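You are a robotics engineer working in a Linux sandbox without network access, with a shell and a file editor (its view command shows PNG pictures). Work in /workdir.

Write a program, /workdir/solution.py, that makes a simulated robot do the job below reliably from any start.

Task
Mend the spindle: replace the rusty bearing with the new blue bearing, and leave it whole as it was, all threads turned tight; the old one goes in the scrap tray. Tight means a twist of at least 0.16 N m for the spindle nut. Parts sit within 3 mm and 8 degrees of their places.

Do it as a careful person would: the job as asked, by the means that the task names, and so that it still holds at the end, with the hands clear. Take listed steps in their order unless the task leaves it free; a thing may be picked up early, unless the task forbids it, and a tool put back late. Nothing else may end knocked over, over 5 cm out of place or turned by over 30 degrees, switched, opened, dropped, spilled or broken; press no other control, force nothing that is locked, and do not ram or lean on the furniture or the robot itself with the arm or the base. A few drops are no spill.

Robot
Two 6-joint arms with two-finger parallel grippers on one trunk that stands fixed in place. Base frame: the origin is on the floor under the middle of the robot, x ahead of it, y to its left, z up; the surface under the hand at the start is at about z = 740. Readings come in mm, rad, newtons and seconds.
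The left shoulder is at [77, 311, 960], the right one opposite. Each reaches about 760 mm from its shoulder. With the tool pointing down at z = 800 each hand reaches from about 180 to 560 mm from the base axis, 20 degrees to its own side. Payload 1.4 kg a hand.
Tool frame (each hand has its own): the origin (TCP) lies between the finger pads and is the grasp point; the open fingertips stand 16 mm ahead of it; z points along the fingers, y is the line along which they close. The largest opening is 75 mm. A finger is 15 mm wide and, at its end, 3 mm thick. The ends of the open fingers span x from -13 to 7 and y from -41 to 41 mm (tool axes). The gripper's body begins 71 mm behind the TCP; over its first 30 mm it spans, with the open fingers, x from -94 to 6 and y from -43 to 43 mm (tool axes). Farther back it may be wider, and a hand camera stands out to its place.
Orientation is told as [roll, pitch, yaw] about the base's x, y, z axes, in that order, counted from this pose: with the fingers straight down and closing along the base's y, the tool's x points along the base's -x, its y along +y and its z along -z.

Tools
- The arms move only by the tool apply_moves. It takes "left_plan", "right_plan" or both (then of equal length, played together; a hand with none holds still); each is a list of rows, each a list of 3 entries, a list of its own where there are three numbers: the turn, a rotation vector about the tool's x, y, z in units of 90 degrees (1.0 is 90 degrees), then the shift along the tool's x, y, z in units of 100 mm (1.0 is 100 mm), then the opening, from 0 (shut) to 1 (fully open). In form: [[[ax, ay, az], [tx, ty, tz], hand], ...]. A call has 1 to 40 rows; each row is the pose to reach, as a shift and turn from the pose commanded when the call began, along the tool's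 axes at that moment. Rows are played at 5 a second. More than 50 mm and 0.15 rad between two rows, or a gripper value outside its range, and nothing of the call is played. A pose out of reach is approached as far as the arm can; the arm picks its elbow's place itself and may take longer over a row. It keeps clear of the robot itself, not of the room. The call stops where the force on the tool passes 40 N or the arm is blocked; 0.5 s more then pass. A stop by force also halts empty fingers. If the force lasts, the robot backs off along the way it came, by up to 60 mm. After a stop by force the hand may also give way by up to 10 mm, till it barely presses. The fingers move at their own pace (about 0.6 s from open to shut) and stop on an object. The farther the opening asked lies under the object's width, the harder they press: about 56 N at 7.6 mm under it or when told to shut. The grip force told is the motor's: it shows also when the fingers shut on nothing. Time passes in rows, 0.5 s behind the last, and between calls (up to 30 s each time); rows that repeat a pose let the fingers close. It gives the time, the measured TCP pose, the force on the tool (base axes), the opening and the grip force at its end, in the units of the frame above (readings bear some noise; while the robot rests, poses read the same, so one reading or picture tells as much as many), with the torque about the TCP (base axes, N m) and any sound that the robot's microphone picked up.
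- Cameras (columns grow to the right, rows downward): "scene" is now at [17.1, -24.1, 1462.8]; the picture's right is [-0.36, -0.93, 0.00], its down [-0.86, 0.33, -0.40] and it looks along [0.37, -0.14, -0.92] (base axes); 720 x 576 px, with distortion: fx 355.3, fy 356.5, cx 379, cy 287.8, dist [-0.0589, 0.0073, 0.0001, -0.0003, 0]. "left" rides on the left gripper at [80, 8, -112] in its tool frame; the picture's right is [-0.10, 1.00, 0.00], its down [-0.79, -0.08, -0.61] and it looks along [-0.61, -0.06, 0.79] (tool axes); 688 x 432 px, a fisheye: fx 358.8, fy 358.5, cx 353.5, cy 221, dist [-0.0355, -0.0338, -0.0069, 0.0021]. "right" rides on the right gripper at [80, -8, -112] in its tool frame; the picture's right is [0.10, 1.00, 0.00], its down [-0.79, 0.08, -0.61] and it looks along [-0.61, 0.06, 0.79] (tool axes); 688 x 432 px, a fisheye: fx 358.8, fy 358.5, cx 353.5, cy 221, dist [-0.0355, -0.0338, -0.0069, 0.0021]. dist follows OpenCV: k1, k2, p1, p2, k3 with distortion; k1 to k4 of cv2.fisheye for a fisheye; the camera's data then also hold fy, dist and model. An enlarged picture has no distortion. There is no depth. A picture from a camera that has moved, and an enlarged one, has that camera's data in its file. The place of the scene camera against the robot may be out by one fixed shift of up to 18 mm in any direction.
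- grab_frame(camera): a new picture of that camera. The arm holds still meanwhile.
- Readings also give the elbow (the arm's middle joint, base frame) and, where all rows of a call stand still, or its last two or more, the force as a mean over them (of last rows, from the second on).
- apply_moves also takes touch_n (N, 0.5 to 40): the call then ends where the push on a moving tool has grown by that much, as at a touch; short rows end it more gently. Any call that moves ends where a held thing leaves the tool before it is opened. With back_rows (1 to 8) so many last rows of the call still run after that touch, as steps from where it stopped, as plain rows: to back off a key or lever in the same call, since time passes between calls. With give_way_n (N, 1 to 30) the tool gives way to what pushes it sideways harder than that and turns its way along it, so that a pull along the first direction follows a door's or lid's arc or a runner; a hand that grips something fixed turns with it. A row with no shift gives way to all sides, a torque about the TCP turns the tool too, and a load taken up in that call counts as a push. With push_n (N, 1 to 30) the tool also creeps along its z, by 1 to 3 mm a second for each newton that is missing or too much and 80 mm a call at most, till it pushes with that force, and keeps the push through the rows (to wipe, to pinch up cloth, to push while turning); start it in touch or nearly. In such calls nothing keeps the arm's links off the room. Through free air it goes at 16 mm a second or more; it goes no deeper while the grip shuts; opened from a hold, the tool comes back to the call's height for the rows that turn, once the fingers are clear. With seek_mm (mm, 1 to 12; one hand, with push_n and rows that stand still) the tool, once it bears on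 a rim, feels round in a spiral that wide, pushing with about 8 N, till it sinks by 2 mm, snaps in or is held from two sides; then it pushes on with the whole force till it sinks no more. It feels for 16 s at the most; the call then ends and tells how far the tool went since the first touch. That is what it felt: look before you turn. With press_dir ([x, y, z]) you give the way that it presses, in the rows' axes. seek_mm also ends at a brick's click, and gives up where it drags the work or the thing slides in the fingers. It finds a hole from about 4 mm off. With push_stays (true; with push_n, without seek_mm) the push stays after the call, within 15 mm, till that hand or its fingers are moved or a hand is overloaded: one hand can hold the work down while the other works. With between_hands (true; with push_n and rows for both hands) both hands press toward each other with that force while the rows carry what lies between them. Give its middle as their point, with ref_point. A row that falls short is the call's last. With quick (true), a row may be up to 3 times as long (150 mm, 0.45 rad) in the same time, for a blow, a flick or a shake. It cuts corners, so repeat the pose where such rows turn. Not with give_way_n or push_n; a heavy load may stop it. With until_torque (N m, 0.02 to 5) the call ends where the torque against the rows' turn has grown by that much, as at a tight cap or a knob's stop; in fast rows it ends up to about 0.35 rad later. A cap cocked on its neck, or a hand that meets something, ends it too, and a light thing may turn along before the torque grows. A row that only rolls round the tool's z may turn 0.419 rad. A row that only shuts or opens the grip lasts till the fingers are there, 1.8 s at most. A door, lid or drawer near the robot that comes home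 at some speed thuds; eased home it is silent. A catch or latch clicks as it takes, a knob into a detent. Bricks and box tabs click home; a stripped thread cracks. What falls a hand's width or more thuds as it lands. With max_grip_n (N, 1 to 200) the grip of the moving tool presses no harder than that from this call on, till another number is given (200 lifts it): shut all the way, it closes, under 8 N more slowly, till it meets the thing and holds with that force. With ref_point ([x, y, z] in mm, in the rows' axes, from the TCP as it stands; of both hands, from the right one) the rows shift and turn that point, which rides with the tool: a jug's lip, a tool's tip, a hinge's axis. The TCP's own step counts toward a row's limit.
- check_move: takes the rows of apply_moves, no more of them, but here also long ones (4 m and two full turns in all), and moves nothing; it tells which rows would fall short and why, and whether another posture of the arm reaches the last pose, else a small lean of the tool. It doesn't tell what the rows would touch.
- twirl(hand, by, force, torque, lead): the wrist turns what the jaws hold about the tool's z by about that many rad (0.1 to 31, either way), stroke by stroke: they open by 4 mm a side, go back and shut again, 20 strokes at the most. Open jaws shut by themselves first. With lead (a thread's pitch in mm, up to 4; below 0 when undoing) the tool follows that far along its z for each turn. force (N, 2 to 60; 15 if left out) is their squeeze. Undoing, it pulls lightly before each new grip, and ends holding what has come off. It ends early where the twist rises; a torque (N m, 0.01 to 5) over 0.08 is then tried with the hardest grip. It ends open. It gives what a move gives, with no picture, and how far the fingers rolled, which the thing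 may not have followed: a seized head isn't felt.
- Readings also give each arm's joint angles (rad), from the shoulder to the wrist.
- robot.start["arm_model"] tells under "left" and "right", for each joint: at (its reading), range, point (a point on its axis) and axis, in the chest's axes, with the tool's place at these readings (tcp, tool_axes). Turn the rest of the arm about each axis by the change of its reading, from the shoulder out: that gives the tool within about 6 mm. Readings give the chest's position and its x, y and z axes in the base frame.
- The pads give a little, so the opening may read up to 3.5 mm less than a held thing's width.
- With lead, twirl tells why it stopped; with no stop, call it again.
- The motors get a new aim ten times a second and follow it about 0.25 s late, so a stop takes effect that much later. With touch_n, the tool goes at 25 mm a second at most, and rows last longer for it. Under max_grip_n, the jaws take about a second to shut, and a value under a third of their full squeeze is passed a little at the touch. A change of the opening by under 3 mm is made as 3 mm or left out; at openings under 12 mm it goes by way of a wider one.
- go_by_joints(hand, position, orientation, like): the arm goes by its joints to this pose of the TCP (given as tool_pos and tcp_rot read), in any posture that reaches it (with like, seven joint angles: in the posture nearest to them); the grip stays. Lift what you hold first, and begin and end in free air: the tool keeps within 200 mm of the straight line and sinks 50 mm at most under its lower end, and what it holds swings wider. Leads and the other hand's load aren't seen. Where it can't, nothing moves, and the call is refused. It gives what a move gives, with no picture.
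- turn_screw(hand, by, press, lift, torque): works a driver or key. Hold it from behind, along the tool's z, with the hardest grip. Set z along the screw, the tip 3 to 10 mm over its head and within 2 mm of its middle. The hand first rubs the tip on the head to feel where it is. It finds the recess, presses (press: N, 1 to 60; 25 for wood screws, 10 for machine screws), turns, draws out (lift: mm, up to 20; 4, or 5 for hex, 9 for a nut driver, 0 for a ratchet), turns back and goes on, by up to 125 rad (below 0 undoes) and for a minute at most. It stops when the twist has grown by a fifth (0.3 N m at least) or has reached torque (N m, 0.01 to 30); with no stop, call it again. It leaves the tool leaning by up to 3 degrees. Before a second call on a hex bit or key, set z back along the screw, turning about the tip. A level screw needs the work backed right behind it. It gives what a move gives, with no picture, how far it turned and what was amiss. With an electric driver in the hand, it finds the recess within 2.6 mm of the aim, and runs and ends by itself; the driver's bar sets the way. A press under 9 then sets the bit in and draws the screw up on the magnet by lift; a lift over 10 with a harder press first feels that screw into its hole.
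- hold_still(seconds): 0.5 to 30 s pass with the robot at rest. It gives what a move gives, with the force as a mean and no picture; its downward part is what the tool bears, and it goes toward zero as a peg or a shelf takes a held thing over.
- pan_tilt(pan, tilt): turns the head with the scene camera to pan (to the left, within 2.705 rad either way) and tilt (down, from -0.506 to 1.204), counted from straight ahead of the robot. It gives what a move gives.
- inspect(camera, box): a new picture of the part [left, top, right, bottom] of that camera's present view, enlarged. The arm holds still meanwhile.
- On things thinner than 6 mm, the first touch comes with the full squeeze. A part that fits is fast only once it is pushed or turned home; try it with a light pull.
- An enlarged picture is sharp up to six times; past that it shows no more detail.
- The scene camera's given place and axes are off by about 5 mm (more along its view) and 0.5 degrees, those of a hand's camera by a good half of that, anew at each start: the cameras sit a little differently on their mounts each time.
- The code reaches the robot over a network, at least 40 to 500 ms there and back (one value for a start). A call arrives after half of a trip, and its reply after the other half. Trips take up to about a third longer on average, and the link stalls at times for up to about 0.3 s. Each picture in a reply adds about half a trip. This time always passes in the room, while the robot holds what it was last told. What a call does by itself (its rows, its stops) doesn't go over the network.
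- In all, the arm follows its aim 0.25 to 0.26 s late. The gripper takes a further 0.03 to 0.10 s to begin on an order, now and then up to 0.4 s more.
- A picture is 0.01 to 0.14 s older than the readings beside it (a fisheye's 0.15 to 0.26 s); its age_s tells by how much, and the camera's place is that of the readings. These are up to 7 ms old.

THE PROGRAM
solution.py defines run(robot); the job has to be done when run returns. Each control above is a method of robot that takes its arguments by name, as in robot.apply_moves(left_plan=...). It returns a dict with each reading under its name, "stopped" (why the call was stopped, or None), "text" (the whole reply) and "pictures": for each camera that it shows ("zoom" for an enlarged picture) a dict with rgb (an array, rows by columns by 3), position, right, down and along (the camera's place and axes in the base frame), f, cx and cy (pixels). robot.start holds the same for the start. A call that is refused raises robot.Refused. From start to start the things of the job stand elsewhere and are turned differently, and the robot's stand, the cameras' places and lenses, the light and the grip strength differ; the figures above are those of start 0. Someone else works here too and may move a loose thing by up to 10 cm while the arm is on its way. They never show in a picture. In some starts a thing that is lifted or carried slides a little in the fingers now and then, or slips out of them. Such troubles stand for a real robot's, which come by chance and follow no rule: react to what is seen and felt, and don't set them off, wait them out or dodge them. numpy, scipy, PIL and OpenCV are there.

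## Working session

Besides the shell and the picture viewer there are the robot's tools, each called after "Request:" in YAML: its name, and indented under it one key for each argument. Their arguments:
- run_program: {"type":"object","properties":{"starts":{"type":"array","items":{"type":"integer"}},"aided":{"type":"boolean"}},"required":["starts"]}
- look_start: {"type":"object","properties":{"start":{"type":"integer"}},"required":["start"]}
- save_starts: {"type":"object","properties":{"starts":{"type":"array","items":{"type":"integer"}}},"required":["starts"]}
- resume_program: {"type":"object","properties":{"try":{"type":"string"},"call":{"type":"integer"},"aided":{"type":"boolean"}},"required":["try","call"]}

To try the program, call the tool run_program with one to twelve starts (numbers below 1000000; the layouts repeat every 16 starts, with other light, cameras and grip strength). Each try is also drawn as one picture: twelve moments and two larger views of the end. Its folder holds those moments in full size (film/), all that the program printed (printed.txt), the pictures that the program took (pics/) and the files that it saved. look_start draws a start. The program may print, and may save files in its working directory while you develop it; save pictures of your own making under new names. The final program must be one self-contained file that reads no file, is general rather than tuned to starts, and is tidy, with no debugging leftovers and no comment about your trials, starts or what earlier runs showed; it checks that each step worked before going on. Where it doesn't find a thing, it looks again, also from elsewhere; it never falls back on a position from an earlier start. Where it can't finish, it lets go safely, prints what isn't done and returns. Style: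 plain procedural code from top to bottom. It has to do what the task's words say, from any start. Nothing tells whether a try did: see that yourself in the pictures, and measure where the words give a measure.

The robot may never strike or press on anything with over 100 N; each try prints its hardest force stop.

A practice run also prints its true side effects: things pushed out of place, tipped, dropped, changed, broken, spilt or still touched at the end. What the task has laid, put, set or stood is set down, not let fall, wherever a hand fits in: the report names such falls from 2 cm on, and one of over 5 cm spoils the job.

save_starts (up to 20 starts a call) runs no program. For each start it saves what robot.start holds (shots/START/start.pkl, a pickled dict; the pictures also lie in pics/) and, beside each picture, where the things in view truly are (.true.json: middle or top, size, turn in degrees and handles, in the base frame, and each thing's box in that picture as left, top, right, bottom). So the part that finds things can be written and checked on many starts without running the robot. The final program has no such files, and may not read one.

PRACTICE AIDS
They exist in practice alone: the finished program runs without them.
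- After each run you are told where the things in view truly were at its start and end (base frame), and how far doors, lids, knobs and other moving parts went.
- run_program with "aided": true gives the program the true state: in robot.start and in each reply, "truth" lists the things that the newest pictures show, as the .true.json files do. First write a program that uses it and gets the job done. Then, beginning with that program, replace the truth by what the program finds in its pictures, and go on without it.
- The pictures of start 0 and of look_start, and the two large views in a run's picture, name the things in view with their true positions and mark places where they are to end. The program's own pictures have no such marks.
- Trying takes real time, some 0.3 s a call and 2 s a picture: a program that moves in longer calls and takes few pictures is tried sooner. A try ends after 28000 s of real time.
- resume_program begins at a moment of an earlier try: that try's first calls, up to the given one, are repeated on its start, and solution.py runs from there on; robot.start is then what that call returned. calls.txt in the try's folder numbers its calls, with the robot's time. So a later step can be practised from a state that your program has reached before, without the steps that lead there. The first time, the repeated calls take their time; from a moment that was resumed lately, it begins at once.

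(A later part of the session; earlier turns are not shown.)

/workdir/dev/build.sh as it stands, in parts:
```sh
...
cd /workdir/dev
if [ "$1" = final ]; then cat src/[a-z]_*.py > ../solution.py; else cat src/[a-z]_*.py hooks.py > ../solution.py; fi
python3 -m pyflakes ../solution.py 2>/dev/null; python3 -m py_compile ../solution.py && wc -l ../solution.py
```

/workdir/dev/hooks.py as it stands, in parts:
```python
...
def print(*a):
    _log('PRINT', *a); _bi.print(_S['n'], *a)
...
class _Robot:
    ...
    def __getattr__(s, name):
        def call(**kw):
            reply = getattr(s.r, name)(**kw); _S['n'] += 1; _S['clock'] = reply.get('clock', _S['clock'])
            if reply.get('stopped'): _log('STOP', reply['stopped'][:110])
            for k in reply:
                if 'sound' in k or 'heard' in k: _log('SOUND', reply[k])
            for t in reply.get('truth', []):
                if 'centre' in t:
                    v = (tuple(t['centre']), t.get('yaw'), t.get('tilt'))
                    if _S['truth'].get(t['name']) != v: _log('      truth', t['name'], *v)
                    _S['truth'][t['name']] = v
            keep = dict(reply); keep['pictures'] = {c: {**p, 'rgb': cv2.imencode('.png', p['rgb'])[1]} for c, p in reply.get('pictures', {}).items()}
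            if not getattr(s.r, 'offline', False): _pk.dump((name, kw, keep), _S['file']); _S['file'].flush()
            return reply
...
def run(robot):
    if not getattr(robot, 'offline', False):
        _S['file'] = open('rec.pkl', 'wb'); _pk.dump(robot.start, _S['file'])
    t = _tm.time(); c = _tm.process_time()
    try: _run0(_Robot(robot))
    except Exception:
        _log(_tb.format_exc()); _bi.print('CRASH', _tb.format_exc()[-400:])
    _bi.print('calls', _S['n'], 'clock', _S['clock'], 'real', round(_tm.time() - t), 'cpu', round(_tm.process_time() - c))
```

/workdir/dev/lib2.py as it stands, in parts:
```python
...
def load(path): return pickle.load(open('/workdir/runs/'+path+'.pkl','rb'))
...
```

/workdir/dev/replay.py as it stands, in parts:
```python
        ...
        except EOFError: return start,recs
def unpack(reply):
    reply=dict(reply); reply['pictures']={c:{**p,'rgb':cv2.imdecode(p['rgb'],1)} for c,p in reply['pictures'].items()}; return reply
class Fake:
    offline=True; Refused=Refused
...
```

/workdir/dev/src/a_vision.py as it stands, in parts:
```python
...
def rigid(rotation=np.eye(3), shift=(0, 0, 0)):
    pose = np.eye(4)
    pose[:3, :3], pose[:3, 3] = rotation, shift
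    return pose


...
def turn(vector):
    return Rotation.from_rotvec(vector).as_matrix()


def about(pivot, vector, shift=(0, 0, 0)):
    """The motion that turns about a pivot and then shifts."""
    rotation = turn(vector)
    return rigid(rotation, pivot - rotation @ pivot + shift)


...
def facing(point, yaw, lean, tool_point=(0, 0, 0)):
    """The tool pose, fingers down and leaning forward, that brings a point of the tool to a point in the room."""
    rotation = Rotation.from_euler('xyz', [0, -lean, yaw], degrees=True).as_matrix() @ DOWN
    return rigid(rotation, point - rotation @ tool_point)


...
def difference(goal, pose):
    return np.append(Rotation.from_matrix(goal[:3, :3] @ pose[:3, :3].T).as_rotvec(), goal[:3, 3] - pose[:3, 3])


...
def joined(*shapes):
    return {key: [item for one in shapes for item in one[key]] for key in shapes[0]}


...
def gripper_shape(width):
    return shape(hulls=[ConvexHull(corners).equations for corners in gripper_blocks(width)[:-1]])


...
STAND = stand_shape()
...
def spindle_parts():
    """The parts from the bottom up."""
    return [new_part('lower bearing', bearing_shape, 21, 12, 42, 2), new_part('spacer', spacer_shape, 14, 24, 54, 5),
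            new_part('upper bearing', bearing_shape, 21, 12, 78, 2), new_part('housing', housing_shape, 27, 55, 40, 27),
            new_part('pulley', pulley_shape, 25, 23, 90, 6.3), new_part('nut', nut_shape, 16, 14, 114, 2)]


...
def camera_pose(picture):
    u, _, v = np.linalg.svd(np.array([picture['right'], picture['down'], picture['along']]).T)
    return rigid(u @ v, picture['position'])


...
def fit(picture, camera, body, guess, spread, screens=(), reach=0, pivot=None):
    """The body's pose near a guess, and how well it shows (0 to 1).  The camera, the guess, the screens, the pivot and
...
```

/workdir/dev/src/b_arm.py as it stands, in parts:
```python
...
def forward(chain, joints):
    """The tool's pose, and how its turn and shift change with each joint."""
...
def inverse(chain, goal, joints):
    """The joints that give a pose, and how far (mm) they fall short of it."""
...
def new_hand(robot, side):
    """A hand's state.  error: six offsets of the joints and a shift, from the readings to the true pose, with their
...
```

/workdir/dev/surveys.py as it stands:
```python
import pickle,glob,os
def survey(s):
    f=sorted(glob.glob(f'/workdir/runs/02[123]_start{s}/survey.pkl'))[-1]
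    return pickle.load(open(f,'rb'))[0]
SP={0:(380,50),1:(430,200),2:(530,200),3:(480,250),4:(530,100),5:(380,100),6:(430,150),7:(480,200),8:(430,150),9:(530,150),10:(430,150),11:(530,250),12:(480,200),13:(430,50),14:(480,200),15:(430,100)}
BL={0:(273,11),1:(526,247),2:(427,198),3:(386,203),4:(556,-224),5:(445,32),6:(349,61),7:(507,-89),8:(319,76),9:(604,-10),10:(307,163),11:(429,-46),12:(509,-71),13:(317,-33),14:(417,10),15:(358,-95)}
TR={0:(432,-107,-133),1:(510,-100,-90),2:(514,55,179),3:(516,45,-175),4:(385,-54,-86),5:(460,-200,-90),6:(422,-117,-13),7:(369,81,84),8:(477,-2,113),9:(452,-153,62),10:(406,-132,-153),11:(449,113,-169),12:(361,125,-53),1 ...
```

```bash
cd /workdir/dev && python3 - <<'E'
h=open('hooks.py').read()
h=h.replace("{c: {**p, 'rgb': cv2.imencode('.png', p['rgb'])[1]} for c, p in","{c: {**p, 'rgb': None} for c, p in").replace("keep = dict(reply);","keep = {k: v for k, v in reply.items() if k != 'truth'};")
h=h.replace("_pk.dump(robot.start, _S['file'])","_pk.dump({k: v for k, v in robot.start.items() if k != 'pictures'}, _S['file'])")
open('hooks.py','w').write(h)
r=open('replay.py').read()
r=r.replace('''def unpack(reply):
    reply=dict(reply); reply['pictures']={c:{**p,'rgb':cv2.imdecode(p['rgb'],1)} for c,p in reply['pictures'].items()}; return reply
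''','''def unpack(reply,files):
    reply=dict(reply); reply['pictures']={c:{**p,'rgb':cv2.imread(files.pop(0))[...,::-1].copy()} for c,p in reply['pictures'].items()}; return reply
''').replace("s.n=0;","s.n=0; s.files=sorted(glob.glob(f'/workdir/runs/{run}/pics/*.png'),key=lambda f:int(os.path.basename(f).split('_')[0]))[3:];").replace("unpack(reply)\n        return call","unpack(reply,s.files)\n        return call")
open('replay.py','w').write(r)
E
cat > /tmp/t.py <<'E'
import sys; sys.path.insert(0,'/workdir/dev')
from t_plan import *
np.set_printoptions(precision=2,suppress=True,linewidth=170)
st=pickle.load(open('/workdir/shots/4/start.pkl','rb'))
class Q: start=st
h=new_hand(Q,'left'); print(h['chain']['range']); print(h['chain']['points']); print(h['chain']['axes']); print(h['chain']['at'])
for sp in ((530,100),(430,150)):
  for z in (875,895):
    for yaw in (-113,-90,-60,-23,30,67):
        T=facing(np.array([*sp,z]),yaw,11); q,s=inverse(h['chain'],T,h['chain']['at']); J=forward(h['chain'],q)[1]
        print(sp,z,yaw,q,round(s,1),np.linalg.svd(J*np.array([250]*3+[1]*3)[:,None])[1][-1].round(1))
E
python3 /tmp/t.py
```

```text
[[-2.58 -1.54  0.03 -1.54  0.03 -2.06]
 [ 3.02  2.06  3.05  1.54  3.11  2.06]]
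[[  59.88  300.02  919.2 ]
 [  77.08  310.33  960.1 ]
 [  97.97  322.84 1223.  ]
 [ 311.82  450.92 1261.8 ]
 [ 345.71  471.34 1187.8 ]
 [ 311.72  451.22 1152.5 ]]
[[ 0.    0.   -1.  ]
 [-0.51  0.86  0.  ]
 [-0.51  0.86  0.  ]
 [-0.51  0.86  0.  ]
 [ 0.86  0.51  0.  ]
 [ 0.   -0.01  1.  ]]
[-0.54  0.09  1.56  1.48  1.58 -0.54]
(530, 100) 875 -113 [ 0.43  1.2   0.35  1.54  1.38 -1.55] 16.4 8.7
(530, 100) 875 -90 [ 0.42  1.19  0.37  1.5   1.4  -1.14] 0.0 10.2
(530, 100) 875 -60 [ 0.42  1.16  0.43  1.39  1.46 -0.62] 0.0 14.3
(530, 100) 875 -23 [0.4  1.15 0.45 1.35 1.57 0.  ] 0.0 15.8
(530, 100) 875 30 [0.39 1.17 0.4  1.44 1.72 0.9 ] 0.0 12.4
(530, 100) 875 67 [0.38 1.2  0.35 1.54 1.76 1.55] 16.6 8.6
(530, 100) 895 -113 [ 0.43  1.17  0.33  1.54  1.38 -1.55] 30.9 6.7
(530, 100) 895 -90 [ 0.42  1.21  0.26  1.54  1.4  -1.14] 17.5 1.6
(530, 100) 895 -60 [ 0.42  1.34  0.03  1.54  1.46 -0.62] 3.9 15.9
(530, 100) 895 -23 [0.4  1.12 0.44 1.38 1.57 0.  ] 3.8 15.5
(530, 100) 895 30 [0.38 1.25 0.17 1.54 1.72 0.9 ] 5.7 5.6
(530, 100) 895 67 [0.38 1.17 0.33 1.54 1.76 1.55] 31.0 6.7
(430, 150) 875 -113 [ 0.41  0.54  1.54  1.06  1.38 -1.56] 0.0 83.2
(430, 150) 875 -90 [ 0.41  0.54  1.54  0.99  1.4  -1.15] 0.0 83.5
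(430, 150) 875 -60 [ 0.4   0.53  1.55  0.9   1.46 -0.64] 0.0 84.0
(430, 150) 875 -23 [ 0.39  0.53  1.55  0.86  1.57 -0.02] 0.0 84.3
(430, 150) 875 30 [0.36 0.53 1.55 0.94 1.72 0.88] 0.0 83.8
(430, 150) 875 67 [0.36 0.54 1.54 1.06 1.76 1.53] 0.0 83.2
(430, 150) 895 -113 [ 0.41  0.52  1.48  1.14  1.38 -1.56] 0.0 81.4
(430, 150) 895 -90 [ 0.41  0.52  1.49  1.06  1.4  -1.15] 0.0 81.8
(430, 150) 895 -60 [ 0.4   0.51  1.5   0.98  1.46 -0.64] 0.0 82.3
(430, 150) 895 -23 [ 0.39  0.51  1.5   0.94  1.57 -0.02] 0.0 82.6
(430, 150) 895 30 [0.36 0.52 1.49 1.01 1.72 0.88] 0.0 82.0
(430, 150) 895 67 [0.36 0.52 1.48 1.13 1.76 1.53] 0.0 81.4
```

```bash
cd /workdir/dev && cat > /tmp/t.py <<'E'
import sys; sys.path.insert(0,'/workdir/dev')
from t_plan import *
from dbg import load,mont
np.set_printoptions(precision=1,suppress=True,linewidth=170)
parts=spindle_parts()
body=joined(STAND,*[p['make'](p['seat']) for p in parts])
rng=np.random.default_rng(0)
for run,sp,n in (('025_start4',(530,100),'012'),('025_start0',(380,50),None),('025_start5',(380,100),None)):
    fs=sorted(glob.glob(f'/workdir/runs/{run}/pics/*zoom.png'))
    f=[x for x in fs if load(x)['position'][2]<1200][1]
    p=load(f); cam=camera_pose(p); given=rigid(turn(np.radians([-28.44,-31.36,91.76])),[80,8,-112]); tool=cam@inv(given)
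    scr=[(gripper_shape(75),tool)]
    g=rigid(shift=(*sp,745))
    for k in range(4): g,s=fit(p,cam,body,g,[.06]*3+[10]*3,scr,160 if k==0 else 40,tool[:3,3])
    print(run,s); true=g
    res=[]
    for t in range(16):
        g0=about(tool[:3,3],rng.normal(0,.06,3),rng.normal(0,10,3))@true; g=g0; ss=[]
        for k in range(3):
            g,s=fit(p,cam,body,g,[.06]*3+[10]*3,scr,160 if k==0 else 60,tool[:3,3]); ss.append(round(s,2))
        d=difference(g,true); print('  ',np.degrees(difference(g0,true)[:3]),difference(g0,true)[3:],ss,np.degrees(d[:3]),d[3:])
E
python3 /tmp/t.py | sed 's/np.float..//g'
```

```text
025_start4 0.7470755367424019
   [ 0.4 -0.5  2.2] [ 4.3 -0.7  3.9] [(0.75), (0.75), (0.75)] [-0. -0. -0.] [ 0. -0. -0.]
   [ 4.5  3.3 -2.4] [-25.7   6.4  -6.9] [(0.75), (0.75), (0.75)] [-0. -0.  0.] [ 0. -0. -0.]
   [-8.  -0.8 -4.3] [ -9.4 -38.3   6.5] [(0.55), (0.75), (0.75)] [-0. -0.  0.] [ 0. -0.  0.]
   [ 1.4  3.6 -0.4] [ 0.8 -2.3 -2.2] [(0.75), (0.75), (0.75)] [-0. -0.  0.] [ 0. -0.  0.]
   [ 3.1  0.3 -2.6] [-12.2   2.6  -0.5] [(0.75), (0.75), (0.75)] [-0. -0.  0.] [ 0. -0.  0.]
   [-3.5 -0.7 -0.5] [  7.4 -10.5   7.7] [(0.75), (0.75), (0.75)] [-0.  0. -0.] [ 0. -0. -0.]
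   [-2.2 -0.4  2.7] [ 18.7 -16.4  17.6] [(0.75), (0.75), (0.75)] [-0. -0.  0.] [ 0. -0.  0.]
   [4.6 2.7 0.9] [-12.  32.  13.] [(0.52), (0.75), (0.75)] [ 0. -0.  0.] [ 0. -0. -0.]
   [6.2 4.5 1.2] [-27.3  23.4  -2.9] [(0.4), (0.75), (0.75)] [ 0. -0.  0.] [ 0. -0. -0.]
   [-4.4  1.4  1.5] [  3.7 -25.   -4.5] [(0.75), (0.75), (0.75)] [-0. -0.  0.] [ 0. -0. -0.]
   [-1.5 -4.   6. ] [13.2  7.6  4.9] [(0.75), (0.75), (0.75)] [-0. -0.  0.] [ 0. -0. -0.]
   [5.4 4.5 2.2] [-36.7  22.5  -2.3] [(0.41), (0.48), (0.75)] [ 0.  0. -0.] [-0. -0. -0.]
   [ 3.5 -2.1  6.3] [-2.1 14.7 10.5] [(0.75), (0.75), (0.75)] [ 0. -0.  0.] [0. 0. 0.]
   [0.2 6.9 0.6] [-30.1  -2.4 -19.3] [(0.75), (0.75), (0.75)] [-0. -0. -0.] [ 0. -0. -0.]
   [-4.4  2.2  2. ] [  7.3 -19.9  17.9] [(0.75), (0.75), (0.75)] [-0. -0. -0.] [ 0. -0. -0.]
   [-1.   5.4 -1.5] [-27.5  -2.8   4.4] [(0.75), (0.75), (0.75)] [-0. -0.  0.] [0. 0. 0.]
025_start0 0.7056406017494621
   [ 0.6 -2.  -4.6] [-10.7   1.7  11.8] [(0.71), (0.71), (0.71)] [ 0. -0. -0.] [-0.  0. -0.]
   [-0.6 -3.7  3. ] [ 2.4 -5.3 11.3] [(0.7), (0.71), (0.71)] [-0. -0. -0.] [ 0. -0.  0.]
   [-7.7  1.3 -2. ] [ -5.6 -29.8   8.7] [(0.71), (0.71), (0.71)] [-0. -0.  0.] [0. 0. 0.]
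   [ 2.4 -2.6  4.9] [19.7 22.8 13.3] [(0.71), (0.71), (0.71)] [-0. -0. -0.] [-0.  0. -0.]
   [2.7 2.9 0.3] [-24.5   8.6 -12.6] [(0.71), (0.71), (0.71)] [ 0.  0. -0.] [-0.  0.  0.]
   [-4.9  0.9 -2. ] [-15.3 -29.7   6.4] [(0.71), (0.71), (0.71)] [-0. -0.  0.] [ 0. -0. -0.]
   [ 1.2  4.5 -0. ] [-5.9 18.4  6.1] [(0.5), (0.71), (0.71)] [-0.  0. -0.] [ 0. -0. -0.]
   [-8.1  4.2  1.2] [ -9.4 -23.6   7.9] [(0.44), (0.71), (0.71)] [-0. -0. -0.] [ 0. -0.  0.]
   [ 1.1 -1.2 -6.5] [ -2.1 -11.4  11.3] [(0.71), (0.71), (0.71)] [0. 0. 0.] [-0.  0. -0.]
   [-1.   0.3 -2.9] [ -8.6  -6.8 -14.3] [(0.71), (0.71), (0.71)] [ 0. -0.  0.] [-0.  0. -0.]
   [ 1.  -0.4 -4.1] [-25.9   4.3  -3.4] [(0.7), (0.71), (0.71)] [-0. -0. -0.] [0. 0. 0.]
   [-1.8 -0.8  6.2] [  7.2   1.9 -12.5] [(0.7), (0.71), (0.71)] [-0. -0. -0.] [ 0. -0.  0.]
   [5.7 3.2 3.7] [-8.7 33.3 -2.8] [(0.54), (0.71), (0.71)] [ 0.  0. -0.] [-0.  0.  0.]
   [ 2.1 -0.5 -5.1] [  8.2 -17.5  -3.4] [(0.71), (0.71), (0.71)] [-0. -0. -0.] [ 0. -0.  0.]
   [-0.7 -3.6  2.1] [12.2 -4.2 10.2] [(0.71), (0.71), (0.71)] [-0. -0. -0.] [ 0. -0. -0.]
   [-1.6  4.8  1.2] [-20.8 -24.1 -16.4] [(0.7), (0.71), (0.71)] [-0. -0. -0.] [0. 0. 0.]
025_start5 0.7416442705638321
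   [ 3.7 -0.2 -1. ] [16.1 -2.  -9.1] [(0.74), (0.74), (0.74)] [-0. -0. -0.] [-0.  0.  0.]
   [-1.6  2.  -2.3] [-15.  -23.7   6.8] [(0.74), (0.74), (0.74)] [ 0.  0. -0.] [-0.  0.  0.]
   [ 2.8 -1.6  0.6] [-7.2  4.8 13.2] [(0.74), (0.74), (0.74)] [-0. -0. -0.] [-0.  0.  0.]
   [ 0.5  7.9 -2.7] [-22.8  -3.   -2.3] [(0.5), (0.74), (0.74)] [-0.  0. -0.] [-0. -0. -0.]
   [-0.  -1.9 -3. ] [ 33.6  -4.5 -17.8] [(0.38), (0.74), (0.74)] [ 0.  0. -0.] [-0. -0. -0.]
   [-2.2  2.3 -1.7] [ 4.3  1.  -1.7] [(0.74), (0.74), (0.74)] [ 0.  0. -0.] [-0. -0. -0.]
   [-1.6 -3.5 -2.4] [-6.6  3.9 22. ] [(0.74), (0.74), (0.74)] [-0. -0. -0.] [-0.  0.  0.]
   [-4.3 -4.1 -6.1] [ -4.4 -51.9  -1.2] [(0.46), (0.74), (0.74)] [-0.  0. -0.] [-0.  0.  0.]
   [ 4.5 -1.2  2.9] [ 1.4 35.5 -0.4] [(0.74), (0.74), (0.74)] [ 0.  0. -0.] [-0.  0.  0.]
   [-1.3  8.8 -1.1] [-41.8  -3.3  -7.2] [(0.51), (0.74), (0.74)] [-0.  0. -0.] [-0. -0. -0.]
   [ 3.7 -3.2  2.8] [21.   8.5  2.5] [(0.74), (0.74), (0.74)] [-0. -0. -0.] [-0.  0.  0.]
   [-2.9  8.1 -2.4] [-33.2 -22.1  -7.8] [(0.51), (0.74), (0.74)] [-0.  0. -0.] [-0. -0. -0.]
   [-0.   2.6 -2.1] [-12.5 -16.5 -11.1] [(0.74), (0.74), (0.74)] [-0. -0.  0.] [-0.  0.  0.]
   [ 9.5  3.6 -2.7] [-27.2  18.5 -11.4] [(0.38), (0.74), (0.74)] [ 0.  0. -0.] [-0.  0.  0.]
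   [ 0.1 -2.6 -4.4] [17.6 -0.5 -0.8] [(0.74), (0.74), (0.74)] [-0. -0. -0.] [-0.  0.  0.]
   [ -0.8  -1.8 -10.1] [ -4.6 -24.6  -7.1] [(0.55), (0.74), (0.74)] [-0.  0. -0.] [-0.  0.  0.]
```

```bash
cd /workdir/runs; awk '$1>=168 && $1<=182 || $1>=222 && $1<=236' 025_start1/log.txt | grep -v "fit " | cut -c1-170; echo; awk '$1>=198 && $1<=262' 025_start5/log.txt | grep -vE "settle|truth|jaws" | cut -c1-150 | head -60
```

```text
 168  529.7    note_pose spacer [ 0.4 -0.2 53.7] tilt 0.2 yaw -0.4 seated True
 169  533.7    settle n1 miss [ 0.7 -0.5  0.5] l [-2.8  1.  75.5] [  0.1 -15.  -14.4] w50.0 tw0.01
 170  536.3    jaws l [-2.8  0.6 75.5] [ -0.1 -15.  -14.4] w26.7 tw0.01
 170  536.3   lay_aside left
 171  538.6    STOP stopped in row 7 (left hand): the held thing left the tool; the commanded pose is now the measured one
 171  538.6          truth bearing spacer (430.0, 200.0, 806.0) -89.0 0
 171  538.6  PRINT Trying again: the spacer slipped out of the fingers
 172  540.1  jaws l [ -3.6   0.5 133.5] [ -0.1 -14.8 -14.4] w50.2 tw0.02
 172  540.1  seek spacer
 172  540.1   survey 
 173  546.4    travel l [-181.4  265.5  281.5] [ 0.1  0.1 19.8] w50.2 tw-0.01
 174  546.4          truth blue bearing (331.0, 360.0, 746.0) -61.0 0
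 175  552.8         truth blue bearing (526.0, 247.0, 746.0) 56.0 0
 175  552.8         truth blue bearing (331.0, 360.0, 746.0) -61.0 0
 175  552.8   travel l [-71.9  18.8 207.5] [  0.2 -14.7 -14.6] w50.2 tw0.02
 176  552.8         truth blue bearing (526.0, 247.0, 746.0) 56.0 0
 176  552.8         truth blue bearing (331.0, 360.0, 746.0) -61.0 0
 176  552.8   recognise spacer 0.81 [ 0.3 -0.1 54.1] tilt 0
 176  552.8   note_pose spacer [ 0.3 -0.1 54.1] tilt 0.4 yaw -0.4 seated True
 176  552.8  carry spacer aside
 176  552.8   plan left [-2.2  0.6 76.4] [  0.  -15.  -14.6] aside
 177  556.3         truth blue bearing (526.0, 247.0, 746.0) 56.0 0
 177  556.3         truth blue bearing (331.0, 360.0, 746.0) -61.0 0
 177  556.3   jaws l [-70.8  18.3 207.9] [  0.2 -14.7 -14.6] w50.2 tw0.01
 178  561.0         truth blue bearing (526.0, 247.0, 746.0) 56.0 0
 178  561.0         truth blue bearing (331.0, 360.0, 746.0) -61.0 0
 178  561.0   travel l [ -3.7  -0.1 137.5] [  0.3 -14.8 -14.9] w50.2 tw-0.01
 179  561.0         truth blue bearing (526.0, 247.0, 746.0) 56.0 0
 179  561.0         truth blue bearing (331.0, 360.0, 746.0) -61.0 0
 179  561.0   note_pose spacer [ 0.4 -0.2 53.9] tilt 0.3 yaw -0.4 seated True
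 179  561.0   plan left [-2.1  0.5 76.2] [ -0.  -15.  -14.6] aside
 179  561.0   take left spacer
 180  565.6          truth blue bearing (526.0, 247.0, 746.0) 56.0 0
 180  565.6          truth blue bearing (331.0, 360.0, 746.0) -61.0 0
 180  565.6    travel l [ -2.3   0.1 137.6] [  0.  -15.  -14.8] w50.2 tw0.07
 181  569.9          truth blue bearing (526.0, 247.0, 746.0) 56.0 0
 181  569.9          truth blue bearing (331.0, 360.0, 746.0) -61.0 0
 181  569.9    settle n1 miss [ 0.1  0.3 -0.4] l [-2.2  0.2 84.6] [  0.  -15.  -14.7] w50.2 tw0.02
 182  569.9          truth blue bearing (526.0, 247.0, 746.0) 56.0 0
 182  569.9          truth blue bearing (331.0, 360.0, 746.0) -61.0 0
 182  569.9    note_pose spacer [ 0.7 -0.2 53.7] tilt 0.2 yaw -0.4 seated True
 222  687.8          truth blue bearing (526.0, 247.0, 746.0) 56.0 0
 222  687.8          truth blue bearing (331.0, 360.0, 746.0) -61.0 0
 222  687.8    note_pose new bearing [96.1 46.8  0.6] tilt 0.2 yaw -0.0 seated False
 223  691.6          truth blue bearing (526.0, 247.0, 746.0) 56.0 0
 223  691.6          truth blue bearing (331.0, 360.0, 746.0) -61.0 0
 224  694.7          truth blue bearing (526.0, 247.0, 746.0) 56.0 0
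 224  694.7          truth blue bearing (331.0, 360.0, 746.0) -61.0 0
 224  694.7    settle n2 miss [ 0.2 -0.6 -0.4] l [93.4 47.6 20.2] [  0.2 -15.1  -6. ] w63.8 tw0.0
 225  696.8          truth blue bearing (526.0, 248.0, 746.0) 56.0 0
 225  696.8          truth blue bearing (331.0, 360.0, 746.0) -61.0 0
 225  696.8    jaws l [93.4 47.6 20.3] [  0.2 -15.1  -6. ] w40.7 tw0.01
 225  696.8   slide_on left
 226  699.8    STOP stopped in row 6 (left hand): the held thing left the tool; the commanded pose is now the measured one
 226  699.8          truth blue bearing (528.0, 250.0, 746.0) 58.0 0
 226  699.8          truth blue bearing (331.0, 360.0, 746.0) -61.0 0
 226  699.8  PRINT Trying again: the new bearing slipped out of the fingers
 227  701.5        truth blue bearing (528.0, 250.0, 746.0) 58.0 0
 227  701.5        truth blue bearing (331.0, 360.0, 746.0) -61.0 0
 227  701.5  jaws l [94.9 47.5 69.8] [  0.3 -14.9  -6.2] w64.0 tw0.04
 227  701.5  seek new bearing
 227  701.5   survey 
 228  708.7          truth blue bearing (528.0, 250.0, 746.0) 58.0 0
 228  708.7          truth blue bearing (331.0, 360.0, 746.0) -61.0 0
 228  708.7    travel l [-180.9  265.5  281. ] [-0.3  0.3 20. ] w64.0 tw-0.03
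 229  708.7          truth blue bearing (528.0, 250.0, 746.0) 58.0 0
 229  708.7          truth blue bearing (331.0, 360.0, 746.0) -61.0 0
 230  708.7          truth blue bearing (528.0, 250.0, 746.0) 58.0 0
 230  708.7          truth blue bearing (331.0, 360.0, 746.0) -61.0 0
 230  708.7    is_rusty False
 230  708.7    recognise new bearing 0.65 [98.3 49.  -0.5] tilt 0
 230  708.7    note_pose new bearing [98.3 49.  -0.5] tilt 0.5 yaw 0.0 seated False
 230  708.7  carry new bearing spindle
 230  708.7   plan left [95.8 49.3 18.7] [  0.  -15.   -5.8] spindle
 231  712.0         truth blue bearing (528.0, 250.0, 746.0) 58.0 0
 231  712.0         truth blue bearing (331.0, 360.0, 746.0) -61.0 0
 231  712.0   jaws l [-180.7  265.3  281. ] [-0.3  0.3 19.9] w64.0 tw-0.01
 232  719.2         truth blue bearing (528.0, 250.0, 746.0) 58.0 0
 232  719.2         truth blue bearing (331.0, 360.0, 746.0) -61.0 0
 232  719.2   travel l [94.2 49.2 79.3] [ -0.  -14.6  -5.6] w64.0 tw0.03
 233  719.2         truth blue bearing (528.0, 250.0, 746.0) 58.0 0
 233  719.2         truth blue bearing (331.0, 360.0, 746.0) -61.0 0
 233  719.2   is_rusty False
 233  719.2   recognise new bearing 0.74 [98.8 48.3 -0.2] tilt 1
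 233  719.2   note_pose new bearing [98.8 48.3 -0.2] tilt 0.5 yaw -0.1 seated False
 233  719.2   plan left [96.3 48.5 19.1] [ -0.  -15.   -5.9] spindle
 233  719.2   take left new bearing
 234  725.3          truth blue bearing (528.0, 250.0, 746.0) 58.0 0
 234  725.3          truth blue bearing (331.0, 360.0, 746.0) -61.0 0
 234  725.3    travel l [94.7 46.5 79.6] [ -0.3 -14.6  -6. ] w64.0 tw-0.02
 235  729.6          truth blue bearing (528.0, 250.0, 746.0) 58.0 0
 235  729.6          truth blue bearing (331.0, 360.0, 746.0) -61.0 0
 236  732.7          truth blue bearing (528.0, 250.0, 746.0) 58.0 0
 236  732.7          truth blue bearing (331.0, 360.0, 746.0) -61.0 0
 236  732.7    settle n2 miss [0.7 1.3 0.9] l [95.5 47.3 26.1] [  0.  -14.7  -5.6] w64.0 tw0.05

 198  641.3      fit sight 0.61 shift [-0.2 -1.3  0.2] turn [-0.  -0.2  0. ]
 198  641.3      fit look_at 0.74 shift [-0.2  0.   0.1] turn [ 0.   0.1 -0. ]
 198  641.3    note_pose lower bearing [-0.3  0.2 42.1] tilt 0.3 yaw -0.0 seated True
 202  654.1   lay_in_tray left
 204  665.0    travel l [  74.5 -289.9  108. ] [  0.4 -33.1 -51.9] w41.0 tw0.04 foot [  77.8 -293.8   89.5] tilt 2.1 yaw -18.9
 205  665.0      fit check_hold 0.62 shift [-0.5 -0.   0.4] turn [-0.  -0.2  0. ]
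 206  665.0      fit lay_in_tray 0.77 shift [ 6.2 -9.8  3.1] turn [-0.3  0.1 -0.3]
 206  665.0  PRINT Trying again: the hand doesn't get into the tray
 206  665.0  lay_aside left
 207  670.3   travel l [  73.3 -286.    96.1] [  0.4 -31.5 -52. ] w41.0 tw0.04 foot [  76.6 -290.1   77.5] tilt 3.6 yaw -19.0
 208  670.3     fit check_hold 0.64 shift [-0.1  0.   0.1] turn [-0. -0.  0.]
 210  683.3   travel l [-39.8 251.2  81. ] [  0.  -34.6 -31. ] w41.0 tw0.02 foot [-34.3 247.8  62.6] tilt 0.4 yaw 1.8
 211  683.3   looks_bare True
 211  683.3   set_down left
 215  699.2    touch_down n2 l [-31.4 251.7  16.8] [  1.1 -36.7 -32. ] w41.0 tw-0.01 foot [-25.3 248.2  -1.4] tilt 1.8 yaw 1.5
 215  699.2    leave left
 218  704.4       fit look_at 0.80 shift [-0.4 -0.2  0.8] turn [0.8 2.1 0.1]
 218  704.4     note_pose lower bearing [-25.7 248.1  -0.6] tilt 0.6 yaw 1.6 seated False
 218  704.4  carry lower bearing tray
 218  704.4   plan left [-28.2 247.6  18.7] [  0.  -15.    8.7] aside
 220  716.4   travel l [-29.8 247.6  79.8] [ -0.1 -14.5   8.8] w63.8 tw0.02
 221  716.4   is_rusty True
 221  716.4   recognise lower bearing 0.85 [-26.1 248.1  -0.4] tilt 1
 221  716.4   note_pose lower bearing [-26.1 248.1  -0.4] tilt 1.0 yaw -0.0 seated False
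 221  716.4   plan left [-28.5 247.7  18.9] [ -0.  -15.    8.7] aside
 221  716.4   take left lower bearing
 222  727.9    travel l [-30.6 247.9  80.4] [ -0.1 -14.4   8.6] w63.8 tw-0.02
 225  735.5      fit look_at 0.79 shift [-0.3 -0.6  0.3] turn [ 0.2 -0.2 -0.1]
 225  735.5    note_pose lower bearing [-26.3 247.5  -0.1] tilt 0.9 yaw -0.1 seated False
 227  741.6   lay_aside left
 228  746.5    travel l [-30.5 246.1  81.4] [ -0.1 -14.6   8.6] w41.0 tw-0.02 foot [-27.9 246.5  62.5] tilt 1.3 yaw 0.0
 229  746.5      fit check_hold 0.72 shift [-0.5  0.  -0. ] turn [-0.  -0.2  0.1]
 230  756.0    travel l [ -68.5 -108.6   80.2] [ -0.8 -14.9 -51.6] w41.0 tw0.01 foot [ -66.7 -111.2   61.5] tilt 0.6 yaw -60.5
 231  756.0    looks_bare True
 231  756.0    set_down left
 234  768.4     touch_down n2 l [ -65.9 -113.1   19.9] [ -1.1 -15.8 -51.4] w41.0 tw0.02 foot [ -64.  -116.     1.3] tilt 0.4 yaw -60.3
 234  768.4     leave left
 237  773.6        fit look_at 0.81 shift [-0.2  0.2  0.3] turn [ 0.3  0.2 -0. ]
 237  773.6      note_pose lower bearing [ -64.1 -115.7    1.6] tilt 0.3 yaw -60.3 seated False
 237  773.6  carry lower bearing tray
 237  773.6   plan right [ -65.8 -117.7   20.9] [ -0.  -15.   48.2] tray
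 238  786.7   travel l [-125.9  373.8  280. ] [-0.3  0.4 19.9] w63.8 tw0.04
 238  786.7   calibrate right
 239  794.5    travel r [-46.7 -57.3 185.7] [ -0.  -14.6  51.5] w74.9 tw0.02
 240  794.5      fit calibrate 0.90 shift [ 1.3 -4.  -4.6] turn [ 0.1 -0.  -0. ]
 241  794.5      fit sight 0.73 shift [ 8.4 10.4  1.5] turn [ 0.1 -1.6  3.4]
 242  800.7    travel r [  2.2 -73.  188.9] [  0.1 -15.1  91.4] w74.9 tw-0.02
 243  800.7      fit sight 0.75 shift [ 1.  -0.3 -0.3] turn [0.1 0.  0. ]
 244  807.3    travel r [-70.8 -13.9 186.9] [ -0.2 -14.9  11.8] w74.9 tw0.04
 245  807.3      fit sight 0.80 shift [-1.3  0.2  2.4] turn [-0.1 -0.1  0.2]
 247  815.1   travel r [ -66.2 -118.1   80.7] [  0.  -14.9  48.3] w63.8 tw0.01
 248  815.1   is_rusty True
 248  815.1   recognise lower bearing 0.87 [ -64.4 -114.5   -2.4] tilt 1
 248  815.1   note_pose lower bearing [ -64.4 -114.5   -2.4] tilt 0.7 yaw -60.2 seated False
 248  815.1   plan right [ -66.1 -116.4   16.8] [ -0.  -15.   48.4] tray
 248  815.1   take right lower bearing
 249  823.8    travel r [ -66.2 -116.    81.2] [ -0.  -15.   48.3] w63.8 tw0.04
 251  828.4      fit look_at 0.86 shift [-0.4  1.9  0.3] turn [ 0.2 -0.3  0. ]
 251  828.4    note_pose lower bearing [ -64.8 -112.6   -2.2] tilt 0.4 yaw -60.2 seated False
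 254  837.9   lay_in_tray right
```

```bash
cd /workdir/runs; for r in 025_start0 025_start1 025_start5; do echo $r; grep "screw_down" -A2000 $r/log.txt | grep -E "play|STOP" | sed 's/.* tw/tw/; s/foot.*yaw//' | tr '\n' ';' | cut -c1-900; echo; grep -oE "settle n[0-9]" $r/log.txt | sort | uniq -c | tr '\n' ' '; echo;  grep -E " fit " $r/log.txt | awk '{print $5,$4}' | sort -n | head -4 | tr '\n' ' '; echo; done
```

```text
025_start0
tw0.08  -179.4;tw0.07  -178.5;tw0.08  -179.1;tw0.07  -179.6;tw0.09  -179.3;tw0.08  -179.1;tw0.08  -179.3;tw0.06  -179.4;tw0.11  -179.1;tw0.08  -179.0; 433 1438.1    STOP stopped in row 15 (left hand): the torque grew by the amount asked; the commanded pose is now the measured one;tw-0.18  -86.7;tw0.21  -87.1;tw0.31  -88.5;tw0.29  -90.0;tw0.27  -92.0;tw0.32  -93.9;tw0.37  -95.5;tw0.37  -97.8;tw0.36  -99.7;tw0.55  -100.5;

     41 settle n1      23 settle n2       4 settle n3       1 settle n4 
0.60 sight 0.60 sight 0.61 sight 0.63 sight 
025_start1
tw0.1  179.9;tw0.1  -179.7;tw0.09  -179.8;tw0.1  -179.8;tw0.09  179.9;tw0.08  -179.8;tw0.1  -179.6;tw0.07  179.9;tw0.09  -179.9;tw0.09  -179.9; 450 1460.5    STOP stopped in row 14 (left hand): the torque grew by the amount asked; the commanded pose is now the measured one;tw-0.07  -86.2;tw0.28  -86.7;tw0.24  -88.3;tw0.32  -89.6;tw0.3  -91.5;tw0.36  -93.5;tw0.3  -95.4;tw0.38  -97.6;tw0.37  -99.2;tw0.5  -100.3;

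     48 settle n1      21 settle n2       4 settle n3 
0.64 check_hold 0.64 look_at 0.67 look_at 0.67 sight 
025_start5
tw0.07  -179.5;tw0.1  -179.8;tw0.09  -179.8;tw0.07  -179.6;tw0.05  -179.6;tw0.04  -179.7;tw0.08  -179.8;tw0.12  -179.7;tw0.11  -179.5;tw0.02  -179.5; 496 1670.8    STOP stopped in row 15 (left hand): the torque grew by the amount asked; the commanded pose is now the measured one;tw-0.15  -87.7;tw0.17  -88.1;tw0.26  -89.3;tw0.23  -91.3;tw0.3  -93.3;tw0.29  -95.3;tw0.23  -97.5;tw0.14  -99.6;tw0.09  -102.4;tw0.08  -104.0;tw0.23  -105.3;tw0.28  -107.1;tw0.37  -109.2;tw0.33  -110.6;tw0.37  -112.8;tw0.38  -114.7;tw0.44  -116.6;

     38 settle n1      25 settle n2      10 settle n3       2 settle n4 
0.61 sight 0.62 check_hold 0.64 check_hold 0.64 sight 
```

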